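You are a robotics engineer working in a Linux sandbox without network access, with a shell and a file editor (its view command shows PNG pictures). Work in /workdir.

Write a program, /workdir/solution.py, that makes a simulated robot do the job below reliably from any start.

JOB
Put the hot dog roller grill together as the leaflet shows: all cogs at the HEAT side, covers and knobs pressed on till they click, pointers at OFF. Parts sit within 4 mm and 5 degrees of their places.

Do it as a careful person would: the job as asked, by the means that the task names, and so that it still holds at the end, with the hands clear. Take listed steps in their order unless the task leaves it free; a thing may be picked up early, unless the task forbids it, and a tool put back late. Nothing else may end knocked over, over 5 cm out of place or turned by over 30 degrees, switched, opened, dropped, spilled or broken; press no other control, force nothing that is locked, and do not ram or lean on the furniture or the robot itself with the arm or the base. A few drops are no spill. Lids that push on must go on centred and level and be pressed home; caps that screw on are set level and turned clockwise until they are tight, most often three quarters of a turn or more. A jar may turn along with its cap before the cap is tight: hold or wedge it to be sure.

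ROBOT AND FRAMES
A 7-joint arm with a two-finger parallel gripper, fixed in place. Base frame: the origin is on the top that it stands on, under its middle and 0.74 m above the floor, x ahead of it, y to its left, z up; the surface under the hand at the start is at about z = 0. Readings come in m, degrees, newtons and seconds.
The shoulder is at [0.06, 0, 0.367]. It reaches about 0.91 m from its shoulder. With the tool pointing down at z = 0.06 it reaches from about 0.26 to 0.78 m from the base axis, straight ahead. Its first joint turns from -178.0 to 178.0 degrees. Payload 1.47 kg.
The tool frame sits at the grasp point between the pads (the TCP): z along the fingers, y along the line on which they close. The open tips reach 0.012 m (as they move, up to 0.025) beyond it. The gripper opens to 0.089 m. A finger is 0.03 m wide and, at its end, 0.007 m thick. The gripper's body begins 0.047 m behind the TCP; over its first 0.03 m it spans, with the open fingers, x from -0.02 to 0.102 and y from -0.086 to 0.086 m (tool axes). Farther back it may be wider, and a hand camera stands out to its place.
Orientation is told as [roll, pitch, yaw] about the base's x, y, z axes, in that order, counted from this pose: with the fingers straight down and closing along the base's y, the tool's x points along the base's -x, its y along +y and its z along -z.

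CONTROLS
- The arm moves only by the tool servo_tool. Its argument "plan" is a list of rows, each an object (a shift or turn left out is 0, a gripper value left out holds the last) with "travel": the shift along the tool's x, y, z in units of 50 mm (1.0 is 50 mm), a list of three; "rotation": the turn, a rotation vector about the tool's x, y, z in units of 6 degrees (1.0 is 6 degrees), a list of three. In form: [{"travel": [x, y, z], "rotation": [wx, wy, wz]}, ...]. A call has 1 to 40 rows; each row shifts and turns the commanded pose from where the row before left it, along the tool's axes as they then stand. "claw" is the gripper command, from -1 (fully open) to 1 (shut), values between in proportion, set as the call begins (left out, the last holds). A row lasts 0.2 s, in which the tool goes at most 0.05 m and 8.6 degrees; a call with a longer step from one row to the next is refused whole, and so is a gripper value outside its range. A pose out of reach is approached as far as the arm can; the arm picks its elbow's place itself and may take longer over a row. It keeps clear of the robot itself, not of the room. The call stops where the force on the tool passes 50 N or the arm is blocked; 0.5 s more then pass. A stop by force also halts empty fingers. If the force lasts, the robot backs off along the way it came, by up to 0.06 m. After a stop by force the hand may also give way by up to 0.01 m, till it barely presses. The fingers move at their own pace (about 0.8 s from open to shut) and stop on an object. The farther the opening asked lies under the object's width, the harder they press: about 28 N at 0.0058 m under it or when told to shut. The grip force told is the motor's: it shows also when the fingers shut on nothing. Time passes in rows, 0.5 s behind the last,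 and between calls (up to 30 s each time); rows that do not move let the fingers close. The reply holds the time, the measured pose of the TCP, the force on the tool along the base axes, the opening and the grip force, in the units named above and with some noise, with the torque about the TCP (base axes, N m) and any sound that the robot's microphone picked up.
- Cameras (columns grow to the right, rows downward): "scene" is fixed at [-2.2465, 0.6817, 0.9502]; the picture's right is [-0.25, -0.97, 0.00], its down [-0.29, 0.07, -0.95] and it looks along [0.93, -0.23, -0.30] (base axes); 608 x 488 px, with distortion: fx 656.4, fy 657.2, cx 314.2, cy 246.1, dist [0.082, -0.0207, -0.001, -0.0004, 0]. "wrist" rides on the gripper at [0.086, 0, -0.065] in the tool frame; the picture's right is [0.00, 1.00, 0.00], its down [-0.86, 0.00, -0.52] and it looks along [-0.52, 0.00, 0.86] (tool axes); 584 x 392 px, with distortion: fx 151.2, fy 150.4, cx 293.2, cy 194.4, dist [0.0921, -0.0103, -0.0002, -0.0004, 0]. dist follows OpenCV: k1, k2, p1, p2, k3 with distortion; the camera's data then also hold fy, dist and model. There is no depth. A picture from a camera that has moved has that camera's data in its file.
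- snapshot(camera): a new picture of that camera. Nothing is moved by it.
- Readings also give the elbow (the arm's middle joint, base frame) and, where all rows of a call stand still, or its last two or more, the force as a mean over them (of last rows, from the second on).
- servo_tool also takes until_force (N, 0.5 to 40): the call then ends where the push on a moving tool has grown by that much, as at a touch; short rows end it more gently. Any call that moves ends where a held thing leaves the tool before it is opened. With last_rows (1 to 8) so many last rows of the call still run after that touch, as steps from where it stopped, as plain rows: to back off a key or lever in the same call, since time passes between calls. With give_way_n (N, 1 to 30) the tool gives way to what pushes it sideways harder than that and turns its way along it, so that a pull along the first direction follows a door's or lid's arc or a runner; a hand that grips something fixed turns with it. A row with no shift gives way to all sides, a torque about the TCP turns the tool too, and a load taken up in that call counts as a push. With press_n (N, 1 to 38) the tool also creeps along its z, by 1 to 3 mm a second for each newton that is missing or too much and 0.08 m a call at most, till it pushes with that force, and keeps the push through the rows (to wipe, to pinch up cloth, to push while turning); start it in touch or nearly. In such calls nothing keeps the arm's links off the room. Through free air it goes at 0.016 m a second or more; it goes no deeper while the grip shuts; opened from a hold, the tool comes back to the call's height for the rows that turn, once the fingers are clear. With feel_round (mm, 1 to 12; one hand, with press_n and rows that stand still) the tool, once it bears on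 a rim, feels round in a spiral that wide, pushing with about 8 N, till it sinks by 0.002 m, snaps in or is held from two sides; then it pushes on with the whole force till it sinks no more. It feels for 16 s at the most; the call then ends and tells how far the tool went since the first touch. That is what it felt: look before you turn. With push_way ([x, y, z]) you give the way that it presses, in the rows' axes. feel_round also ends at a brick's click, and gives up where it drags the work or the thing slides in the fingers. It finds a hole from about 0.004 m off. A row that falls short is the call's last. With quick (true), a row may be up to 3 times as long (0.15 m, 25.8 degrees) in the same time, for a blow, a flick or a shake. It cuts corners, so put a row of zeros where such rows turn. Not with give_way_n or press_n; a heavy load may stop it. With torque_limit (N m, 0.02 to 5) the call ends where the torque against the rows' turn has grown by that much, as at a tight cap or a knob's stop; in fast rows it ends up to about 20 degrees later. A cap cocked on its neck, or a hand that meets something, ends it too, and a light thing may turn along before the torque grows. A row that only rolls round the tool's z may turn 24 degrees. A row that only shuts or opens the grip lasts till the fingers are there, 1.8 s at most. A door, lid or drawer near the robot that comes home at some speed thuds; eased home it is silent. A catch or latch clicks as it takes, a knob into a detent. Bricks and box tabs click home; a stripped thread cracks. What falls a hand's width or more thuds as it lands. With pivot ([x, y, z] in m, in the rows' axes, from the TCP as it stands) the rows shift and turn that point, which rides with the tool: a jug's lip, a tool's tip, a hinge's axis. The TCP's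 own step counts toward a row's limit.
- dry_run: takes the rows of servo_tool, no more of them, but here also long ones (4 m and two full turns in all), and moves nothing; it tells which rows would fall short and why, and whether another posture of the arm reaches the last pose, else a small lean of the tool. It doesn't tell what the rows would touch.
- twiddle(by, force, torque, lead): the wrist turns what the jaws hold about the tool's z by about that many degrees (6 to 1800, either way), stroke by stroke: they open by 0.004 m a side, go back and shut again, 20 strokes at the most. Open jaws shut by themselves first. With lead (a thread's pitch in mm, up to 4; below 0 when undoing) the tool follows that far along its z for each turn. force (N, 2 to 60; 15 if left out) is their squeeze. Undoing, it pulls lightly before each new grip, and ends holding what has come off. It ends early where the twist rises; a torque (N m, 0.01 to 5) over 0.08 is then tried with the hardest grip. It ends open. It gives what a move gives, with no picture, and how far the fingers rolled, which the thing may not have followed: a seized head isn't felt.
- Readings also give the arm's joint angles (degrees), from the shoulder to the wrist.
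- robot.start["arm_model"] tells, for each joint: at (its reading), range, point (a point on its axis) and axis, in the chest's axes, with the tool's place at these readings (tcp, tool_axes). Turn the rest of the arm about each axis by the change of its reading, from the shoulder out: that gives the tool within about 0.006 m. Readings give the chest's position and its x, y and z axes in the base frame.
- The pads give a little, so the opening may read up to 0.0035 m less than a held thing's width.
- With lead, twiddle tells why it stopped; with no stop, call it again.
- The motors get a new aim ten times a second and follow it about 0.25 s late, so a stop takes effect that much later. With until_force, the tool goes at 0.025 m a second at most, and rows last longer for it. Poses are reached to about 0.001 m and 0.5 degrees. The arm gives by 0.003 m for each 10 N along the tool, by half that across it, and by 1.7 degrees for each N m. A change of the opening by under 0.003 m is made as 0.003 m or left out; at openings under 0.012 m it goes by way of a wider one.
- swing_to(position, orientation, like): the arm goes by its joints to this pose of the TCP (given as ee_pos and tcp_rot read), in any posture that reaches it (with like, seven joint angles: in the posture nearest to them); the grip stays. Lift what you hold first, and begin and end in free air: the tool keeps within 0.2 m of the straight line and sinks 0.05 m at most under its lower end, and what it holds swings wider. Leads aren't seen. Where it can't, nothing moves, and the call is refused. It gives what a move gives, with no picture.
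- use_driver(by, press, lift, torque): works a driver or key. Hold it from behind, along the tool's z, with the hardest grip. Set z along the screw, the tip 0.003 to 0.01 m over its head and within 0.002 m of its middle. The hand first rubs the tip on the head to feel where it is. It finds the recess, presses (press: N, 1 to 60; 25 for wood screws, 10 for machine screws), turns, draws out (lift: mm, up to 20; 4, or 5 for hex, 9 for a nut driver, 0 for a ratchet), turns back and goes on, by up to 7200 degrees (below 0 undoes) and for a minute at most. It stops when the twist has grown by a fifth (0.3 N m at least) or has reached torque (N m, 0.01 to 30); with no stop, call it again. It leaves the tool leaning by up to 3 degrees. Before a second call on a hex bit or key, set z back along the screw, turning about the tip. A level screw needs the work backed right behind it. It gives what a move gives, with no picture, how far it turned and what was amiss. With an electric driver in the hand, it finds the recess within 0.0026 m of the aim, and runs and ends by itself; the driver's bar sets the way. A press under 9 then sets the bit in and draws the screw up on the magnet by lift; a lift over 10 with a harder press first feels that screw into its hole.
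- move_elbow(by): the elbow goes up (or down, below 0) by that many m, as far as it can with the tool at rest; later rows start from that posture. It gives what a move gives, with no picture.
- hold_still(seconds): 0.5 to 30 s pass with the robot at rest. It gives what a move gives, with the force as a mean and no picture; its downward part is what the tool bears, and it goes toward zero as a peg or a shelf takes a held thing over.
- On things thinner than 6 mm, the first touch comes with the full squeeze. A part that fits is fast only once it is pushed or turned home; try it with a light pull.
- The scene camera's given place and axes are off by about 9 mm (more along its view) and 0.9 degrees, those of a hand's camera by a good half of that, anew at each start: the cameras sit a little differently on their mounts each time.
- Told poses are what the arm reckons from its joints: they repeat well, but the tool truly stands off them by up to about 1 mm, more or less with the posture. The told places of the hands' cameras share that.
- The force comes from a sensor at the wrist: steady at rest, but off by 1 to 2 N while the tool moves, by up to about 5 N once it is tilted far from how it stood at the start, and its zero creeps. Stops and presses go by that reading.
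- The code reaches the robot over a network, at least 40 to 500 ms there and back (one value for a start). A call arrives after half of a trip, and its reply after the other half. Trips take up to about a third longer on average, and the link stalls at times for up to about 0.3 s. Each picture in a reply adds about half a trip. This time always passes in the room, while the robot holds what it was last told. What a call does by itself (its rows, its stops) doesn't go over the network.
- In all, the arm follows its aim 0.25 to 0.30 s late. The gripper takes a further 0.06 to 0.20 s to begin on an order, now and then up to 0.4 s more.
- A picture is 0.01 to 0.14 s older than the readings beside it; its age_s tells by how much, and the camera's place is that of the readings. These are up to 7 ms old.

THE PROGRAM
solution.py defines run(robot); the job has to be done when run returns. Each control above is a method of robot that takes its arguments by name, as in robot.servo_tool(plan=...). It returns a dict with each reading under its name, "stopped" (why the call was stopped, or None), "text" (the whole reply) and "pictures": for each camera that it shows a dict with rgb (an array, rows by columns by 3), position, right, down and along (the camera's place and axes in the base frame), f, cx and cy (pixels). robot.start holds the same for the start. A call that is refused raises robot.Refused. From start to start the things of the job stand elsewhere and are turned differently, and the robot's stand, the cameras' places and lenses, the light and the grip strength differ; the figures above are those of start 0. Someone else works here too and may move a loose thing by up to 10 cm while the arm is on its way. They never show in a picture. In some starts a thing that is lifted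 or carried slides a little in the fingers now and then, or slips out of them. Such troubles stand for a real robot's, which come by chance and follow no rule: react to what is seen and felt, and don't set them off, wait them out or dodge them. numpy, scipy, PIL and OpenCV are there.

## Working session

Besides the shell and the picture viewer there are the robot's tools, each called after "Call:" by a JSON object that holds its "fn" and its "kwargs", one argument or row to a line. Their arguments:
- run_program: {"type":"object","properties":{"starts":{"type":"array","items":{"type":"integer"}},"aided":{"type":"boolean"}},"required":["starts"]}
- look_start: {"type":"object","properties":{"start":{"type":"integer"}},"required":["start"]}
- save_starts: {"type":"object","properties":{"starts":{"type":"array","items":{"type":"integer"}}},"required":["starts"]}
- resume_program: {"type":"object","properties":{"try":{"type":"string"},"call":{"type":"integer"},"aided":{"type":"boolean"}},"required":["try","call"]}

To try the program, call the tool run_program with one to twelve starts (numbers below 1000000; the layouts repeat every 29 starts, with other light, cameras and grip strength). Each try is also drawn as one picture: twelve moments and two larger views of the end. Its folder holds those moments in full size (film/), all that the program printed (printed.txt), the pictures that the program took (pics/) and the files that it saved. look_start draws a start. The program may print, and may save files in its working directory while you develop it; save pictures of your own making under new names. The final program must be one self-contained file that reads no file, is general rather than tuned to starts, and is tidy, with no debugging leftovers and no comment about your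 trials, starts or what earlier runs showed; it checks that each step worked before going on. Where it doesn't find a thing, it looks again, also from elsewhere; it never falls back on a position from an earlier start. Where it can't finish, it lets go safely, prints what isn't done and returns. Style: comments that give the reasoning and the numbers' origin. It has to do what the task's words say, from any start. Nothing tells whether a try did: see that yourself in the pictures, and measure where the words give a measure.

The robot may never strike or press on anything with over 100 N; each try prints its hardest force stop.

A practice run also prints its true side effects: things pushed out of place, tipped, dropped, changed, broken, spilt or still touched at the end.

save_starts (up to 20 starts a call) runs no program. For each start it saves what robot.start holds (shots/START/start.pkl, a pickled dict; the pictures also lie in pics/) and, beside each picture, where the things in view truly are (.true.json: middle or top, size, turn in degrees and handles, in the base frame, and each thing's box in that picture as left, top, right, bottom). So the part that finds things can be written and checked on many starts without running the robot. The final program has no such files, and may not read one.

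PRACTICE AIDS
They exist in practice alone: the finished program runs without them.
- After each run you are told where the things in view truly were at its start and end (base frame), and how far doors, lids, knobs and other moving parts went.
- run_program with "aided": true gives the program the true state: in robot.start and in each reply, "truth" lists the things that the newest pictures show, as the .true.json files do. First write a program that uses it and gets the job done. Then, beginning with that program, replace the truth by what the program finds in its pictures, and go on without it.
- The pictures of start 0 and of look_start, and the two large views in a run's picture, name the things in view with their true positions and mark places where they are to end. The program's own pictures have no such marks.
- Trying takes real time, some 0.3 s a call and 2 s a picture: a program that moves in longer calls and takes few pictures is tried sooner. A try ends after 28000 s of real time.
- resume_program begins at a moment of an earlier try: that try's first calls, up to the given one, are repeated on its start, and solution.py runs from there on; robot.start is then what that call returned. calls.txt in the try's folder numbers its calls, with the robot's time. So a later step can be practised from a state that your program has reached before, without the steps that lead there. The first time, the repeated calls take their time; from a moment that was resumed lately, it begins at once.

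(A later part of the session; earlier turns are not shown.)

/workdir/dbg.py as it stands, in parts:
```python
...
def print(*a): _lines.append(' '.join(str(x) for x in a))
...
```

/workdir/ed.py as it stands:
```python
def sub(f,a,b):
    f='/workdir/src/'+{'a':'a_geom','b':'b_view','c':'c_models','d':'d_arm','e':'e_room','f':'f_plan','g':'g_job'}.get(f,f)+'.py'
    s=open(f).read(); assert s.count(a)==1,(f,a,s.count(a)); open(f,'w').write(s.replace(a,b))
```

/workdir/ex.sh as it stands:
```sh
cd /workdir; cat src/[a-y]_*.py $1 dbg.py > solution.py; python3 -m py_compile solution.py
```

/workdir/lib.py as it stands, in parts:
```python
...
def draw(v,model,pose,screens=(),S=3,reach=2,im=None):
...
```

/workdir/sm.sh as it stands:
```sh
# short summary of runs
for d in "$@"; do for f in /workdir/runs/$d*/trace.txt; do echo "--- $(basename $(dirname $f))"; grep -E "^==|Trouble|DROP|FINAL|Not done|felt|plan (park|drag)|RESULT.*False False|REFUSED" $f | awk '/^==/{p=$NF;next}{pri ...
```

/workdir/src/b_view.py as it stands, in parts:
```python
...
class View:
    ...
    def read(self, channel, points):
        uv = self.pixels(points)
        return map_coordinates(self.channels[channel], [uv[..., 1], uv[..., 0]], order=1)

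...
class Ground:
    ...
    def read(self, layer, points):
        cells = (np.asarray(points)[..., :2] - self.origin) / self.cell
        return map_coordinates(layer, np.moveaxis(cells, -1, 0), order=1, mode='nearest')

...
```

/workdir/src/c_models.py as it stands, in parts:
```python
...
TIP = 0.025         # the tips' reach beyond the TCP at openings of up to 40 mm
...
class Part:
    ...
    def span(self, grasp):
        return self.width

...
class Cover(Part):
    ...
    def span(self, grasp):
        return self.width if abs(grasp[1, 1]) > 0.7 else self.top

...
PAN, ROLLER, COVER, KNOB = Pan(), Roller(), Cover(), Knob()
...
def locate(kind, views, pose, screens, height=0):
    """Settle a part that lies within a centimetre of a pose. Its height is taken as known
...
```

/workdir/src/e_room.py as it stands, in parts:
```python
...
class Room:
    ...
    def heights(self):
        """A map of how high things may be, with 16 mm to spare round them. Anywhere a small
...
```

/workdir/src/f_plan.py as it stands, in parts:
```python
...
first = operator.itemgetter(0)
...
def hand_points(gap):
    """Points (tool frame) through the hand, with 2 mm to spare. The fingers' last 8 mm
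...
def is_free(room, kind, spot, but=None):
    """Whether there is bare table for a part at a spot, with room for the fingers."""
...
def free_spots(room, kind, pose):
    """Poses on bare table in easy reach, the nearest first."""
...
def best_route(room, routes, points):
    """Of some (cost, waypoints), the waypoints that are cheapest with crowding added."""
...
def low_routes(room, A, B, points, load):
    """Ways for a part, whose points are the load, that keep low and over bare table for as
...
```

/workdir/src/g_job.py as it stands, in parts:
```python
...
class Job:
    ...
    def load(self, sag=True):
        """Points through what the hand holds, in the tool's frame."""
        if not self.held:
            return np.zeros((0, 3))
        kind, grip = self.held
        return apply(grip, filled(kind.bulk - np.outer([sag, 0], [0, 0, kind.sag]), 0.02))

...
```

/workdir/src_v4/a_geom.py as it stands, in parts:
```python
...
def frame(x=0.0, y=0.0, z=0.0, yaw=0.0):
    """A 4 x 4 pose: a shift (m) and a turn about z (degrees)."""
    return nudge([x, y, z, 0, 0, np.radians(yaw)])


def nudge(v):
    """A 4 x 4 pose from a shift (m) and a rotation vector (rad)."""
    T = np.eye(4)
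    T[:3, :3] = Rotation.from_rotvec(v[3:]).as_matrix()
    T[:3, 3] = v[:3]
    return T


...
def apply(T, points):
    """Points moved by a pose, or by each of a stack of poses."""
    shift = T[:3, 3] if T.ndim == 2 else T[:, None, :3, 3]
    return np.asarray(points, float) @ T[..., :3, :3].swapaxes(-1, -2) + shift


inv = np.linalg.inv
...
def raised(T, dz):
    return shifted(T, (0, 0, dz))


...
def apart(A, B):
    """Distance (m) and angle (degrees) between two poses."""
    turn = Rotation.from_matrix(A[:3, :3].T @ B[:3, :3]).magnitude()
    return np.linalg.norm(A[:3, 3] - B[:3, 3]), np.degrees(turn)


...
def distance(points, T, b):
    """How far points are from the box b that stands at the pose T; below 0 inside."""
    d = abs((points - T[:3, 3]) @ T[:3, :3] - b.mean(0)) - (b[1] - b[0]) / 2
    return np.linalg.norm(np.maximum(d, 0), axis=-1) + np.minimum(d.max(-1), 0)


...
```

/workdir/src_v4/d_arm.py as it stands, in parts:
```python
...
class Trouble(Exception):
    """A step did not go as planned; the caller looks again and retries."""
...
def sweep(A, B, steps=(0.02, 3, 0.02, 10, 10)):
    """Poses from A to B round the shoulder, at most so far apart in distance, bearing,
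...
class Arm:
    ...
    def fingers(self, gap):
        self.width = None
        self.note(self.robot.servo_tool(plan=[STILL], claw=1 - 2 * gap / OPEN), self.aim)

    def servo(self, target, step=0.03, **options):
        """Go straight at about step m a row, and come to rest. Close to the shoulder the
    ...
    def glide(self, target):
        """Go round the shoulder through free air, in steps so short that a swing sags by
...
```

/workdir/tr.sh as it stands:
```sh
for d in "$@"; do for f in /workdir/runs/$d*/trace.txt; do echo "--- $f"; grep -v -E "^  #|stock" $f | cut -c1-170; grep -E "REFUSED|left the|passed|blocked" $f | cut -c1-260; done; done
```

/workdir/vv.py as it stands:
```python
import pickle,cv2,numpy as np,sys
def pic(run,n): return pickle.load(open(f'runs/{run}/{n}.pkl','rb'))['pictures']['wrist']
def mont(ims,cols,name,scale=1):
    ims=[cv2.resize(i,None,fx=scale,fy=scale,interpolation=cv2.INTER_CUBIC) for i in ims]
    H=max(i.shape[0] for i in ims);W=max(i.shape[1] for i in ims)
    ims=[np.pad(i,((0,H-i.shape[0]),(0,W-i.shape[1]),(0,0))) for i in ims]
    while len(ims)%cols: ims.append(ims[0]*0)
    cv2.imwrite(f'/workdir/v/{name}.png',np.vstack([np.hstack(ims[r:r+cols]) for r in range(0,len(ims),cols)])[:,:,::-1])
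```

```bash
cd /workdir && sh tr.sh 034_start2 | grep -v -E "route|local|grip|survey"
```

```text
--- /workdir/runs/034_start2/trace.txt
first 0.9616306954436451
grill [ 0.4503 -0.0179] -49.8 0.94 [6.1 7.2 2.9] [-0.01  0.17  0.  ]
  refind [-0.6 -0.1  0. ] -0.2 1.0 0.91 TRUE[-0.2 0.3 0.0] yaw-0.4 tilt0
  plan park [0.68 -12.99 0.03 29.63 0.00 0.00] [0.46 -34.85 0.03 -4.85 0.00 0.00]
  refind [-0.1 -0.   0. ] -0.0 1.0 0.88 TRUE[-0.2 0.4 0.0] yaw-0.4 tilt0
  refind [ 0.5 -0.1  0. ] -0.1 1.0 0.98 TRUE[0.1 0.3 0.0] yaw0.1 tilt0
  plan flip [0.54 -34.15 0.03 -4.04 -29.93 -2.11] [0.54 -34.15 0.03 -4.04 -29.93 -2.11]
  refind [0.  0.1 0. ] 0.0 1.0 0.98 TRUE[0.0 0.2 0.0] yaw0.1 tilt0
NOW [([0.427, -0.258, 0.008], 60.0, 180), ([0.758, -0.109, 0.008], 46.0, 0)]
    strays [('[427 -258 8]', 0.99, 1), ('[427 -258 8]', 0.99, 1), ('[427 -258 8]', 0.99, 1), ('[427 -258 8]', 0.99, 1), ('[427 -258 8]', 0.99, 1)]
  refind [ 0.3 -0.2  0. ] -0.1 1.0 0.97 TRUE[-0.1 -0.2 0.0] yaw0.1 tilt180
  plan flip [0.54 -34.26 0.03 -4.16 -29.92 -2.18] [0.54 -34.26 0.03 -4.16 -29.92 -2.18]
  refind [-0.   0.1  0. ] -0.0 1.0 0.97 TRUE[-0.0 -0.2 0.0] yaw0.1 tilt180
NOW [([0.427, -0.259, 0.008], 60.0, 0), ([0.758, -0.109, 0.008], 46.0, 0)]
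    strays [('[427 -259 9]', 0.99, 1), ('[427 -259 9]', 0.99, 1), ('[427 -259 8]', 0.99, 1), ('[427 -259 9]', 0.99, 1), ('[429 -260 8]', 0.8, 1)]
  refind [0.  0.3 0. ] -0.1 1.0 0.97 TRUE[0.2 -0.1 0.0] yaw0.2 tilt0
  plan fit [0.46 -35.07 0.03 -4.84 0.00 0.00] [0.71 -48.16 0.03 31.89 0.00 0.00]
  refind [-0.  -0.1  0. ] 0.0 1.0 0.96 TRUE[0.2 0.0 0.0] yaw0.2 tilt0
NOW [([0.371, -0.33, 0.008], -123.0, 180), ([0.758, -0.109, 0.008], 46.0, 0)]
    strays [('[371 -330 9]', 1.0, 0), ('[371 -330 9]', 1.0, 0), ('[371 -330 9]', 1.0, 0), ('[371 -330 9]', 1.0, 0), ('[371 -330 9]', 1.0, 0)]
  refind [ 0.1 -0.   0. ] 0.0 1.0 0.98 TRUE[-0.1 -0.0 0.0] yaw0.1 tilt180
  plan fit [0.47 -46.30 0.03 -13.22 0.00 0.00] [0.65 -54.32 0.03 28.58 0.00 0.00]
  refind [-0.1  0.2  0. ] 0.0 1.0 0.97 TRUE[-0.0 -0.2 0.0] yaw0.1 tilt180
NOW [([0.455, -0.23, 0.015], -118.0, 90), ([0.758, -0.109, 0.008], 46.0, 0)]
    strays [('[455 -230 15]', 0.97, 0), ('[455 -230 15]', 0.96, 0), ('[455 -230 15]', 0.96, 0), ('[455 -230 15]', 0.96, 0), ('[455 -230 15]', 0.96, 0)]
== bearing cover 10
  refind [ 0.4  0.  -0.4] 0.0 0.0 0.83 TRUE[-0.1 -0.0 0.5] yaw-26.2 tilt90
  plan drag [0.46 -30.16 0.05 89.11 -0.00 0.00] [0.41 -32.07 0.05 87.19 -0.00 0.00]
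  refind [-0.3 -0.  -0.1] -0.0 0.0 0.86 TRUE[0.2 -0.0 0.6] yaw-26.1 tilt90
== bearing cover 10
  refind [4.  0.  1.7] -0.0 0.0 0.9 TRUE[-0.6 -0.0 -0.0] yaw0.0 tilt90
  plan drag [0.41 -32.00 0.05 -0.97 0.00 0.00] [0.37 -35.97 0.05 -4.94 0.00 0.00]
  refind [-0.4  0.  -0.2] 0.0 0.0 0.85 TRUE[-0.2 -0.0 0.2] yaw-0.1 tilt90
== bearing cover 10
  refind [2.6 0.  1. ] -0.0 0.0 0.81 TRUE[-0.2 -0.0 -0.2] yaw0.1 tilt90
  plan park [0.39 -34.71 0.04 -32.65 0.00 -0.00] [0.42 -45.24 0.04 -45.24 -25.56 25.35]
  refind [-0.2 -0.   0.1] -0.0 0.0 0.87 TRUE[-0.1 -0.0 -0.3] yaw0.1 tilt90
== bearing cover 10
  refind [-0.2 -9.7 23.4] -0.4 1.0 0.99 TRUE[0.4 0.6 0.0] yaw0.3 tilt0
  plan fit [0.41 -44.29 0.03 -45.02 0.00 0.00] [0.51 -9.20 0.13 -49.39 0.00 0.00]
  refind [0.2 0.2 0. ] 0.0 1.0 0.99 TRUE[0.1 0.4 0.0] yaw0.3 tilt0
  touch at [1.  0.1 1.7] 0.2
  RESULT bearing cover True [ 0. -0.  0.] 0.0 TRUE[0.4 -0.1 -0.0] yaw-0.2 tilt0
NOW [([0.551, -0.09, 0.108], 130.0, 0), ([0.758, -0.109, 0.008], 46.0, 0)]
cpu 228.451703734
```

```bash
cd /workdir && python3 - <<'E'
from ed import sub
sub('f','''def free_spots(room, kind, pose):
    """Poses on bare table in easy reach, the nearest first."""''','''def free_spots(room, kind, pose):
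    """Poses on bare table in easy reach for a part that is at a pose, the nearest first."""''')
sub('f','''and is_free(room, kind, spot))''','''and is_free(room, kind, spot, pose))''')
sub('f','''def is_free(room, kind, spot, but=None):
    """Whether there is bare table for a part at a spot, with room for the fingers."""''','''def is_free(room, kind, spot, but):
    """Whether a spot has bare table and room for the fingers, but for the part itself."""''')
sub('f','''    if but is not None:
        bare |= distance(patch, but, kind.bulk) < 0.015
''','''    bare |= distance(patch, but, kind.bulk) < 0.015
''')
sub('g','free_spots(self.room, kind, self.arm.tool)','free_spots(self.room, kind, self.arm.tool @ grip)')
sub('f','''COVER.span(grasp), pose) < 12:''','''COVER.span(grasp), pose) < 15:''')
sub('g','''            self.held = None
        if at_grill:''','''            self.held = None
            arm.fingers(0)
        if at_grill:''')
sub('d','''            self.aim = start @ nudge(part * np.r_[shift, turn])
''','''            self.aim = start @ nudge(part * np.r_[shift, turn])
        if stopped and not options:
            raise Trouble('the arm met something')
''')
E
cat > inj.py <<'E'

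# ==== stress test: let parts go at random places over or near the grill
_travel,_lower,_best=Job.travel,Job.lower_in,best_route
_st=dict(on=False,way=None,rng=None,done=set())
def lower_in(self,end):
    kind=self.held[0]; n=len(self.room.placed)
    if _st['rng'] is None: _st['rng']=np.random.default_rng(int(abs(self.room.grill[0,3]*1e6+self.arm.mount[0,3]*1e7)))
    rng=_st['rng']; arm,room=self.arm,self.room
    if n not in _st['done']:
        _st['done'].add(n)
        if rng.random()<PROB[kind]:
            target=raised(room.grill@end@inv(self.held[1]),kind.hover+0.003)
            pts=np.vstack([hand_points(round(arm.gap,3)),self.load(),[[0,0,TIP]]])
            way=best_route(room,low_routes(room,arm.aim,target,pts,self.load()),pts)
            if way:
                P=[(i,T) for i,leg in enumerate(itertools.pairwise(way+[target])) if apart(*leg)[0]>0.002 for T in sweep(*leg)[1:]]
                P=[(i,T) for i,T in P if room.ground.read(room.heights(),apply(T,self.load())).max()>0.03]
                i,T=P[rng.integers(len(P))]
                for pose in way[:i+1]+[T]: arm.glide(pose)
                self.focus=room.grill
                arm.fingers(0.07); arm.servo(raised(arm.aim,0.03)); arm.fingers(0)
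                raise Trouble('INJECTED slip')
    return _lower(self,end)
Job.lower_in=lower_in
PROB={PAN:0.9,ROLLER:0.35,COVER:0.6,KNOB:0.6}
E
sh ex.sh inj.py
```

```text
(no output)
```

Call:
{"fn": "run_program", "kwargs": {
  "starts": [87,88,92,93],
  "aided": true
}}

```text
start 87: the program ran to its end; ended at 628 s after 318 calls; force stops 0; side effects: none; picture: runs/035_start87/film.png
truly, at the start (base frame, m): roller grill middle [0.408, 0.031, 0.055], turned -42.0 degrees; drip pan middle [0.491, -0.246, 0.009], turned 132.0 degrees; roller middle [0.187, 0.366, 0.024], turned 33.0 degrees; roller middle [0.213, 0.326, 0.024], turned -147.0 degrees; roller middle [0.238, 0.288, 0.024], turned 33.0 degrees; roller middle [0.264, 0.249, 0.024], turned 33.0 degrees; roller middle [0.29, 0.208, 0.024], turned -147.0 degrees; bearing cover middle [0.728, -0.168, 0.008], turned 76.0 degrees; control knob middle [0.627, -0.308, 0.01], turned 84.0 degrees; bearing cover middle [0.836, -0.081, 0.008], turned -142.0 degrees; control knob middle [0.576, -0.38, 0.01], turned -129.0 degrees
truly, at the end (base frame, m): roller grill middle [0.408, 0.031, 0.055], turned -42.0 degrees; drip pan middle [0.428, 0.053, 0.059], turned 138.0 degrees; roller middle [0.187, 0.366, 0.024], turned 33.0 degrees; roller middle [0.213, 0.326, 0.024], turned -147.0 degrees; roller middle [0.238, 0.288, 0.024], turned 33.0 degrees; roller middle [0.264, 0.249, 0.024], turned 33.0 degrees; roller middle [0.29, 0.208, 0.024], turned -147.0 degrees; bearing cover middle [0.728, -0.168, 0.008], turned 76.0 degrees; control knob middle [0.627, -0.308, 0.01], turned 84.0 degrees; bearing cover middle [0.836, -0.081, 0.008], turned -142.0 degrees; control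 knob middle [0.576, -0.38, 0.01], turned -129.0 degrees; grill leaflet middle [0.616, 0.22, 0.133], turned -45.0 degrees; drying cradle middle [0.238, 0.287, 0.012], turned -57.0 degrees

start 88: the program ran to its end; ended at 1260 s after 491 calls; force stops 0; side effects: none; picture: runs/035_start88/film.png
truly, at the start (base frame, m): roller grill middle [0.27, -0.219, 0.055], turned -86.0 degrees; drip pan middle [0.166, -0.487, 0.009], turned -120.0 degrees; roller middle [0.292, 0.185, 0.024], turned -14.0 degrees; roller middle [0.281, 0.138, 0.024], turned 166.0 degrees; roller middle [0.27, 0.093, 0.024], turned -14.0 degrees; roller middle [0.259, 0.048, 0.024], turned -14.0 degrees; roller middle [0.248, 0.001, 0.024], turned 166.0 degrees; bearing cover middle [0.361, -0.506, 0.008], turned -3.0 degrees; control knob middle [0.202, -0.69, 0.01], turned 106.0 degrees; bearing cover middle [0.433, -0.532, 0.008], turned -6.0 degrees; control knob middle [0.387, -0.692, 0.01], turned -138.0 degrees; grill leaflet middle [0.537, -0.183, 0.133], turned -91.0 degrees; drying cradle middle [0.27, 0.093, 0.012], turned -104.0 degrees
truly, at the end (base frame, m): roller grill middle [0.27, -0.219, 0.055], turned -86.0 degrees; drip pan middle [0.3, -0.218, 0.059], turned -86.0 degrees; roller middle [0.301, -0.218, 0.086], turned -86.0 degrees; roller middle [0.263, -0.22, 0.086], turned -86.0 degrees; roller middle [0.336, -0.216, 0.086], turned -86.0 degrees; roller middle [0.372, -0.213, 0.086], turned -86.0 degrees; roller middle [0.287, -0.06, 0.014], turned -174.0 degrees; bearing cover middle [0.361, -0.506, 0.008], turned -3.0 degrees; control knob middle [0.202, -0.69, 0.01], turned 106.0 degrees; bearing cover middle [0.433,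 -0.532, 0.008], turned -6.0 degrees; grill leaflet middle [0.537, -0.183, 0.133], turned -91.0 degrees; drying cradle middle [0.27, 0.094, 0.012], turned -104.0 degrees

start 92: the program ran to its end; ended at 1315 s after 659 calls; force stops 0; side effects: hr cover0 was dropped, not set down; hr pan was dropped, not set down; hr roller2 was dropped, not set down; picture: runs/035_start92/film.png
truly, at the start (base frame, m): roller grill middle [0.31, -0.095, 0.055], turned -87.0 degrees; drip pan middle [0.27, -0.34, 0.009], turned -90.0 degrees; roller middle [0.215, 0.339, 0.024], turned 16.0 degrees; roller middle [0.228, 0.293, 0.024], turned -164.0 degrees; roller middle [0.241, 0.248, 0.024], turned 16.0 degrees; roller middle [0.254, 0.203, 0.024], turned 16.0 degrees; roller middle [0.267, 0.157, 0.024], turned -164.0 degrees; bearing cover middle [0.395, -0.373, 0.008], turned 2.0 degrees; bearing cover middle [0.487, -0.409, 0.008], turned 21.0 degrees; control knob middle [0.331, -0.508, 0.01], turned -144.0 degrees; grill leaflet middle [0.592, -0.08, 0.133], turned -90.0 degrees; drying cradle middle [0.241, 0.248, 0.012], turned -74.0 degrees
truly, at the end (base frame, m): roller grill middle [0.31, -0.095, 0.055], turned -87.0 degrees; drip pan middle [0.34, -0.095, 0.059], turned -87.0 degrees; roller middle [0.412, -0.091, 0.086], turned -87.0 degrees; roller middle [0.305, -0.095, 0.086], turned -87.0 degrees; roller middle [0.268, -0.098, 0.086], turned -87.0 degrees; roller middle [0.376, -0.092, 0.086], turned -87.0 degrees; roller middle [0.34, -0.093, 0.086], turned -87.0 degrees; bearing cover middle [0.334, 0.026, 0.108], turned 93.0 degrees; control knob middle [0.198, -0.016, 0.06], turned -87.0 degrees; bearing cover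 middle [0.346, -0.214, 0.108], turned 93.0 degrees; control knob middle [0.206, -0.186, 0.06], turned -87.0 degrees; grill leaflet middle [0.592, -0.08, 0.133], turned -90.0 degrees; drying cradle middle [0.24, 0.25, 0.012], turned -74.0 degrees
solution.py:911: RuntimeWarning: invalid value encountered in arccos
  lean, side = np.array([x, y]) * np.degrees(np.arccos(min(-z, 1))) / max(np.hypot(x, y), 1e-9)

start 93: the program ran to its end; ended at 1367 s after 583 calls; force stops 0; side effects: none; picture: runs/035_start93/film.png
truly, at the start (base frame, m): roller grill middle [0.286, 0.023, 0.055], turned -84.0 degrees; drip pan middle [0.139, -0.254, 0.009], turned -102.0 degrees; roller middle [0.294, 0.409, 0.024], turned 2.0 degrees; roller middle [0.296, 0.361, 0.024], turned -178.0 degrees; roller middle [0.298, 0.315, 0.024], turned 2.0 degrees; roller middle [0.3, 0.268, 0.024], turned 2.0 degrees; roller middle [0.302, 0.22, 0.024], turned -178.0 degrees; bearing cover middle [0.322, -0.25, 0.008], turned -26.0 degrees; bearing cover middle [0.453, -0.322, 0.008], turned 23.0 degrees; control knob middle [0.357, -0.466, 0.01], turned 8.0 degrees; grill leaflet middle [0.58, 0.074, 0.133], turned -86.0 degrees; drying cradle middle [0.298, 0.314, 0.012], turned -88.0 degrees
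truly, at the end (base frame, m): roller grill middle [0.286, 0.023, 0.055], turned -84.0 degrees; drip pan middle [0.316, 0.027, 0.059], turned -173.0 degrees; roller middle [0.387, 0.034, 0.086], turned -84.0 degrees; roller middle [0.352, 0.029, 0.086], turned -84.0 degrees; roller middle [0.316, 0.026, 0.086], turned -84.0 degrees; roller middle [0.281, 0.022, 0.086], turned -84.0 degrees; roller middle [0.244, 0.018, 0.086], turned -84.0 degrees; bearing cover middle [0.302, 0.146, 0.108], turned 97.0 degrees; control knob middle [0.185, -0.398, 0.01], turned -46.0 degrees; bearing cover middle [0.448, -0.031, 0.015], turned 12.0 degrees; control knob middle [0.357, -0.466, 0.01], turned 8.0 degrees; grill leaflet middle [0.58, 0.074, 0.133], turned -86.0 degrees; drying cradle middle [0.299, 0.314, 0.012], turned -88.0 degrees
```

```bash
cd /workdir; sh sm.sh 035
```

```text
--- 035_start87
[1] drip pan: INJECTED slip.
[1]   DROPPED drip pan from [454 -40 174] grill frame [82 -23 174] [([0.436, -0.026, 0.093], 134.0, 22, [0.055, 0.132])]
[1]   plan park [0.33 -13.66 0.12 32.22 7.23 -5.13] [0.43 -50.34 0.03 -20.34 -11.25 -4.17]
[1] Not done: drip pan, roller, roller, roller, roller, roller, bearing cover, bearing cover, control knob, control knob
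[1] FINAL BAD 0/0 221/-105 216/-105 217/-105 223/-105 235/-105 502/-62 273/-62 477/126 309/126
--- 035_start88
[1] drip pan: INJECTED slip.
[1]   DROPPED drip pan from [269 -344 174] grill frame [124 -10 174] [([0.233, -0.488, 0.009], -75.0, 0, [0.0, 0.018])]
[3] roller: INJECTED slip.
[3]   DROPPED roller from [279 -45 167] grill frame [-174 20 167] [([0.287, -0.054, 0.014], -174.0, 63, [-0.011, 0.038]), ([0.271, 0.095, 0.024], -14.0, 3, [0.007, 0.04])]
[3]   felt -0.8 False
[6] roller: it is not where it was seen.
[6]   #276 swing_to REFUSED it found no way there; nothing moved
      5 [6] roller: the fingers cannot get at it.
[6] roller: it is not where it was seen.
[6] roller: the fingers cannot get at it.
[6]   plan park [0.29 -49.38 0.13 23.15 8.29 2.77] [0.28 -91.80 0.03 147.76 11.12 1.07]
[6] roller: the fingers missed it.
      2 [6] roller: the fingers cannot get at it.
[6]   #464 swing_to REFUSED it found no way there; nothing moved
[6] roller: it is not where it was seen.
[6] Not done: roller, bearing cover, bearing cover, control knob, control knob
[6] FINAL BAD 1/0 1/0 1/0 1/0 1/0 35/0 427/83 204/83 552/-168 384/-168
--- 035_start92
[1] drip pan: INJECTED slip.
[1]   DROPPED drip pan from [270 -339 174] grill frame [241 -53 174] [([0.262, -0.341, 0.009], -90.0, 0, [0.0, 0.018])]
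[2] roller: it is not where it was seen.
[3] roller: INJECTED slip.
[3]   DROPPED roller from [363 -39 158] grill frame [-53 56 158] [([0.368, -0.043, 0.094], -78.0, 35, [0.038, 0.15]), ([0.412, -0.091, 0.086], -87.0, 3, [0.069, 0.103])]
[3]   plan park [0.31 -5.45 0.12 -107.88 -2.35 6.94] [0.43 23.46 0.03 143.46 8.03 5.95]
[4]   felt -0.8 False
[5] roller: INJECTED slip.
[5]   DROPPED roller from [314 54 168] grill frame [-149 11 168] [([0.373, 0.117, 0.014], -7.0, 145, [-0.011, 0.039]), ([0.34, -0.093, 0.086], -87.0, 11, [0.067, 0.105])]
[5]   felt -1.0 False
[6] roller: INJECTED slip.
[6]   DROPPED roller from [287 62 168] grill frame [-159 -15 168] [([0.295, 0.097, 0.014], 7.0, 9, [-0.007, 0.035]), ([0.304, -0.094, 0.086], -87.0, 11, [0.067, 0.105])]
[7] bearing cover: it is not where it was seen.
[7] bearing cover: INJECTED slip.
[7]   DROPPED bearing cover from [408 -352 154] grill frame [261 85 154] [([0.41, -0.354, 0.008], 8.0, 0, [0.0, 0.016]), ([0.531, -0.497, 0.008], 22.0, 0, [0.0, 0.016])]
[9] control knob: INJECTED slip.
[9]   DROPPED control knob from [194 -128 144] grill frame [27 -118 144] [([0.192, -0.133, 0.06], -144.0, 0, [0.05, 0.07]), ([0.331, -0.508, 0.01], -144.0, 0, [0.0, 0.02])]
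[10] control knob: INJECTED slip.
[10]   DROPPED control knob from [188 -215 150] grill frame [113 -128 150] [([0.0, -0.211, 0.01], -139.0, 0, [0.0, 0.02]), ([0.198, -0.016, 0.06], -87.0, 0, [0.05, 0.07])]
[10] FINAL ok 2/0 1/0 0/0 1/0 1/0 0/0 1/0 1/0 1/0 1/0
--- 035_start93
[1] drip pan: INJECTED slip.
[1]   DROPPED drip pan from [294 -58 174] grill frame [81 -0 174] [([0.296, -0.032, 0.093], 29.0, 19, [0.05, 0.135])]
[1]   plan park [0.18 -21.28 0.13 39.76 -0.80 -9.25] [0.59 44.53 0.03 134.53 8.42 8.55]
[2] roller: it is not where it was seen.
[5] roller: INJECTED slip.
[5]   DROPPED roller from [305 245 98] grill frame [-219 45 98] [([0.306, 0.265, 0.023], 2.0, 34, [0.001, 0.045]), ([0.301, 0.219, 0.024], -178.0, 3, [0.007, 0.04])]
[7] bearing cover: the fingers met something.
[7] bearing cover: INJECTED slip.
[7]   DROPPED bearing cover from [445 -64 154] grill frame [104 149 154] [([0.448, -0.031, 0.015], 12.0, 90, [0.0, 0.03]), ([0.322, -0.25, 0.008], -26.0, 0, [0.0, 0.016])]
      2 [8] bearing cover: the fingers cannot get at it.
[8] bearing cover: it is not where it was seen.
      6 [8] bearing cover: the fingers cannot get at it.
[8] bearing cover: it is not where it was seen.
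      2 [8] bearing cover: the fingers cannot get at it.
[8] Not done: bearing cover, control knob, control knob
[8] FINAL BAD 1/1 1/0 1/0 0/0 1/0 0/0 1/1 164/-84 497/38 329/38
```

```bash
cd /workdir && sh tr.sh 035_start87 | grep -v -E "route|local|grip" | head -32; sh tr.sh 035_start92 035_start93 | grep -B3 -A4 -E "not where|met some" | grep -v -E "route|local|grip|survey" | head -40; grep cpu runs/035*/trace.txt
```

```text
--- /workdir/runs/035_start87/trace.txt
== drip pan 1
first 0.8885941644562334
grill [0.4084 0.0311] -41.8 0.92 [-2.  -2.3 -0.7] [-0.27  0.22  0.11]
  refind [-0.9  0.4  0. ] 0.1 1.0 0.65 TRUE[1.4 -0.7 -0.0] yaw0.1 tilt0
  plan fit [0.48 -38.84 0.03 9.25 0.00 0.00] [0.32 -0.92 0.08 40.90 0.00 0.00]
  refind [0.1 0.1 0. ] 0.1 1.0 0.68 TRUE[1.3 -0.8 -0.0] yaw-0.0 tilt0
Trouble with the drip pan: INJECTED slip.
== drip pan 1
  DROPPED drip pan from [454 -40 174] grill frame [82 -23 174] [([0.436, -0.026, 0.093], 134.0, 22, [0.055, 0.132])]
  refind grill [-0.3  0.   0. ] 0.51
  survey False [(0.33, -7.0, 80.0), (0.43, -7.0, -10.0), (0.33, -7.0, -10.0), (0.43, -7.0, 80.0)]
    strays [('[380 -20 22]', 0.77, 1), ('[436 -26 95]', 0.74, 0), ('[461 39 36]', 0.67, 1), ('[412 -43 42]', 0.41, 1), ('[442 -25 70]', 0.39, 0)]
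  refind [1.1 0.4 0.1] 0.2 0.9 0.77 TRUE[-0.5 0.1 -1.6] yaw-0.1 tilt22
  plan park [0.33 -13.66 0.12 32.22 7.23 -5.13] [0.43 -50.34 0.03 -20.34 -11.25 -4.17]
  refind [-0.8  0.2  0.1] -0.3 0.9 0.72 TRUE[0.3 -0.1 -1.7] yaw0.2 tilt22
== drip pan 1
  refind [-0.7  1.1  0. ] 0.0 1.0 0.7 TRUE[0.6 -0.6 -0.0] yaw-0.0 tilt0
  plan fit [0.42 -50.72 0.03 -20.73 0.00 0.00] [0.32 -0.92 0.08 40.90 0.00 0.00]
  refind [ 0.3 -0.1  0. ] -0.1 1.0 0.69 TRUE[0.3 -0.5 0.0] yaw0.1 tilt0
  touch at [-0.1  0.4 -0.9] 0.3
  RESULT drip pan False [-0.  -1.3  2.9] 0.0 TRUE[-0.7 0.2 -0.0] yaw-0.2 tilt0
== drip pan 1
  refind [-0.2  0.1  0. ] 0.1 1.0 0.78 TRUE[-0.4 1.2 -3.3] yaw-0.2 tilt0
  plan fit [0.32 -1.05 0.08 40.73 0.00 0.00] [0.32 -0.92 0.08 40.90 0.00 0.00]
  refind [ 0.3 -6.8  0. ] -0.1 1.0 0.59 TRUE[-0.7 8.0 -3.3] yaw-0.1 tilt0
  touch at [ 0.1 -0.1  2.6] 0.2
  RESULT drip pan False [ 0.1 -1.5  2.8] 0.0 TRUE[0.0 -0.6 -0.0] yaw-0.2 tilt0
== drip pan 1
  refind [-0.3  0.2  0. ] -0.0 1.0 0.78 TRUE[0.3 0.6 -3.1] yaw-0.2 tilt0
  plan fit [0.32 -1.04 0.08 40.81 0.00 0.00] [0.32 -0.92 0.08 40.90 0.00 0.00]
  refind [ 0.6 -6.7  0. ] -0.1 1.0 0.57 TRUE[-0.3 7.3 -3.1] yaw-0.1 tilt0
  RESULT drip pan False [0.5 0.1 0.1] -0.1 TRUE[1.1 -0.2 -0.0] yaw0.1 tilt0
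== roller 2
  refind [11.4 -7.   0. ] -3.7 1.0 0.27 TRUE[-30.8 -25.1 10.5] yaw0.1 tilt3
Trouble with the roller: it is not where it was seen.
== roller 2
    strays [('[214 339 22]', 0.78, 1), ('[214 339 23]', 0.77, 1), ('[214 339 22]', 0.77, 1), ('[240 248 22]', 0.74, 1), ('[240 248 22]', 0.74, 1)]
  refind [ 0.8 -0.7  0. ] -0.1 1.0 0.88 TRUE[-0.1 0.3 0.0] yaw0.1 tilt3
--
  refind [0.9 0.5 0. ] -0.1 1.0 0.98 TRUE[-0.6 0.5 0.0] yaw-0.6 tilt0
  plan fit [0.60 -44.26 0.03 24.12 0.00 0.00] [0.29 5.29 0.13 2.38 0.00 0.00]
  refind [-0.  0.  0.] -0.0 1.0 0.49 TRUE[66.8 72.7 0.0] yaw-19.6 tilt0
Trouble with the bearing cover: it is not where it was seen.
== bearing cover 7
    strays [('[532 -497 8]', 1.0, 0), ('[532 -497 8]', 1.0, 0), ('[532 -497 8]', 1.0, 0), ('[532 -497 8]', 1.0, 0), ('[532 -497 8]', 1.0, 0)]
  refind [ 0.2 -0.2  0. ] -0.1 1.0 0.98 TRUE[-0.1 0.8 0.0] yaw0.2 tilt0
--
  RESULT drip pan False [-0.6 -0.1 -0.6] 0.3 TRUE[-0.7 1.3 -0.0] yaw0.5 tilt0
== roller 2
  refind [ 9.5  5.8 10.5] -175.0 1.0 0.21 TRUE[19.3 -15.9 0.0] yaw174.2 tilt3
Trouble with the roller: it is not where it was seen.
== roller 2
    strays [('[301 220 25]', 0.89, 1), ('[293 408 22]', 0.8, 0), ('[293 408 22]', 0.8, 0), ('[299 267 22]', 0.77, 1), ('[295 360 25]', 0.75, 0)]
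  refind [ 1.3 -0.5  0. ] -0.3 1.0 0.84 TRUE[-0.7 1.7 0.0] yaw0.3 tilt3
--
  refind [-0.8 -0.2  0. ] -0.1 1.0 0.98 TRUE[-0.5 0.1 -0.0] yaw-0.4 tilt0
  plan fit [0.52 -40.00 0.03 26.64 0.00 0.00] [0.29 29.95 0.13 23.43 0.00 0.00]
  refind [ 0. -0.  0.] -0.0 1.0 0.97 TRUE[-0.5 0.1 -0.0] yaw-0.3 tilt0
Trouble with the bearing cover: the fingers met something.
== bearing cover 7
    strays [('[434 -390 8]', 0.99, 0), ('[434 -390 8]', 0.99, 0), ('[434 -390 8]', 0.99, 0), ('[434 -390 8]', 0.99, 0), ('[434 -390 8]', 0.99, 0)]
  refind [ 0.2 -0.2  0. ] -0.1 1.0 0.98 TRUE[-1.0 0.5 0.0] yaw0.2 tilt0
--
    strays [('[449 -31 14]', 0.75, 1), ('[449 -32 11]', 0.63, 1), ('[442 -32 18]', 0.51, 1), ('[390 218 72]', 0.51, 0), ('[517 39 56]', 0.5, 1)]
  refind [-7.8  7.   0. ] -2.8 1.0 0.01 TRUE[89.5 -141.9 100.0] yaw3.4 tilt0
Trouble with the bearing cover: it is not where it was seen.
== bearing cover 8
    strays [('[428 77 49]', 1.0, 0), ('[473 -5 -27]', 1.0, 0), ('[302 145 108]', 0.71, 1), ('[223 30 48]', 0.64, 1), ('[208 93 166]', 0.55, 0)]
Trouble with the bearing cover: the fingers cannot get at it.
--
    strays [('[447 -30 15]', 0.85, 1), ('[302 8 97]', 0.7, 1), ('[442 -30 21]', 0.61, 1), ('[374 256 47]', 0.58, 0), ('[286 34 163]', 0.57, 0)]
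runs/035_start87/trace.txt:cpu 58.90035309
runs/035_start88/trace.txt:cpu 1288.301940854
runs/035_start92/trace.txt:cpu 624.24656882
runs/035_start93/trace.txt:cpu 876.845936931
```

```bash
cd /workdir && for s in 92 93; do grep -m14 "stock roller" runs/035_start$s/trace.txt | head -8; echo; done; sh tr.sh 035_start88 | grep -A3 -B2 "not where" | grep -v survey | cut -c1-150 | head -20; python3 - <<'E'
from lib import *
G,V=load('035_start87'); ks=sorted(V)
ims=[]
for k in ks:
    v=V[k]; T=[t for t in v.truth or [] if t['name']=='drip pan']
    if T and abs(T[0]['centre'][2]-0.059)<0.001 and len(ims)<2 and v.gap>0.01:
        P=G@frame(0,0.03,0.05); 
        for h in (0,2):
            q,sh=locate(PAN,[v],P,[],h); print(k,h,((inv(P)@q)[:3,3]*1000).round(1),sh)
        ims.append(draw(v,PAN.edges,P,S=2)[:600,200:1000])
mont(ims,2,'b',0.9)
E
```

```text
    stock roller [0.252 0.205 0.024] 17 0.75
    stock roller [0.266 0.16  0.024] -165 0.75
    stock roller [0.227 0.296 0.024] -164 0.73
    stock roller [0.238 0.25  0.024] 16 0.65
    stock roller [0.213 0.339 0.024] 16 0.63
    stock roller [ 0.505 -0.083  0.014] -90 0.62
    stock roller [ 0.505 -0.19   0.014] -90 0.54
    stock roller [0.497 0.006 0.014] 90 0.63

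    stock roller [0.301 0.22  0.024] -178 0.72
    stock roller [0.297 0.315 0.024] 3 0.63
    stock roller [0.295 0.362 0.024] -178 0.63
    stock roller [0.293 0.412 0.024] 4 0.62
    stock roller [0.299 0.268 0.024] 2 0.6
    stock roller [ 0.2   -0.292  0.014] -102 0.5
    stock roller [0.289 0.282 0.014] 3 0.77
    stock roller [0.486 0.142 0.014] -86 0.74

== roller 6
  refind [-15.2  -9.9   0. ] -4.2 1.0 0.1 TRUE[-190.9 393.8 62.0] yaw6.8 tilt11
Trouble with the roller: it is not where it was seen.
== roller 6
  draw out [20.  0.  0.]
--
    strays [('[286 -52 19]', 0.57, 1), ('[288 -60 10]', 0.57, 1), ('[288 -60 10]', 0.56, 1), ('[288 -60 11]', 0.56, 1), ('[287 -56 11]', 0.5, 1)]
  refind [-15.   -8.5   0. ] -3.5 1.0 0.09 TRUE[-274.8 390.5 62.0] yaw6.8 tilt11
Trouble with the roller: it is not where it was seen.
== roller 6
  draw out [20.  0.  0.]
--
    strays [('[287 -60 12]', 0.69, 1), ('[287 -60 12]', 0.68, 1), ('[289 -215 91]', 0.65, 1), ('[279 -216 95]', 0.63, 1), ('[288 -56 6]', 0.63, 1)]
  refind [-9.9 -8.8  0. ] -1.4 1.0 0.09 TRUE[-65.3 404.5 62.0] yaw5.6 tilt11
Trouble with the roller: it is not where it was seen.
  draw out [20. -0.  0.]
Not done: roller, bearing cover, bearing cover, control knob, control knob
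  draw out [20. -0.  0.]
108 0 [-0.1  1.8  0. ] 0.5333333333333333
108 2 [ 0.  -1.2  3.3] 0.8
111 0 [-0.3  1.8  0. ] 0.5412371134020618
111 2 [-0.2 -1.1  3.3] 0.7835051546391752
```

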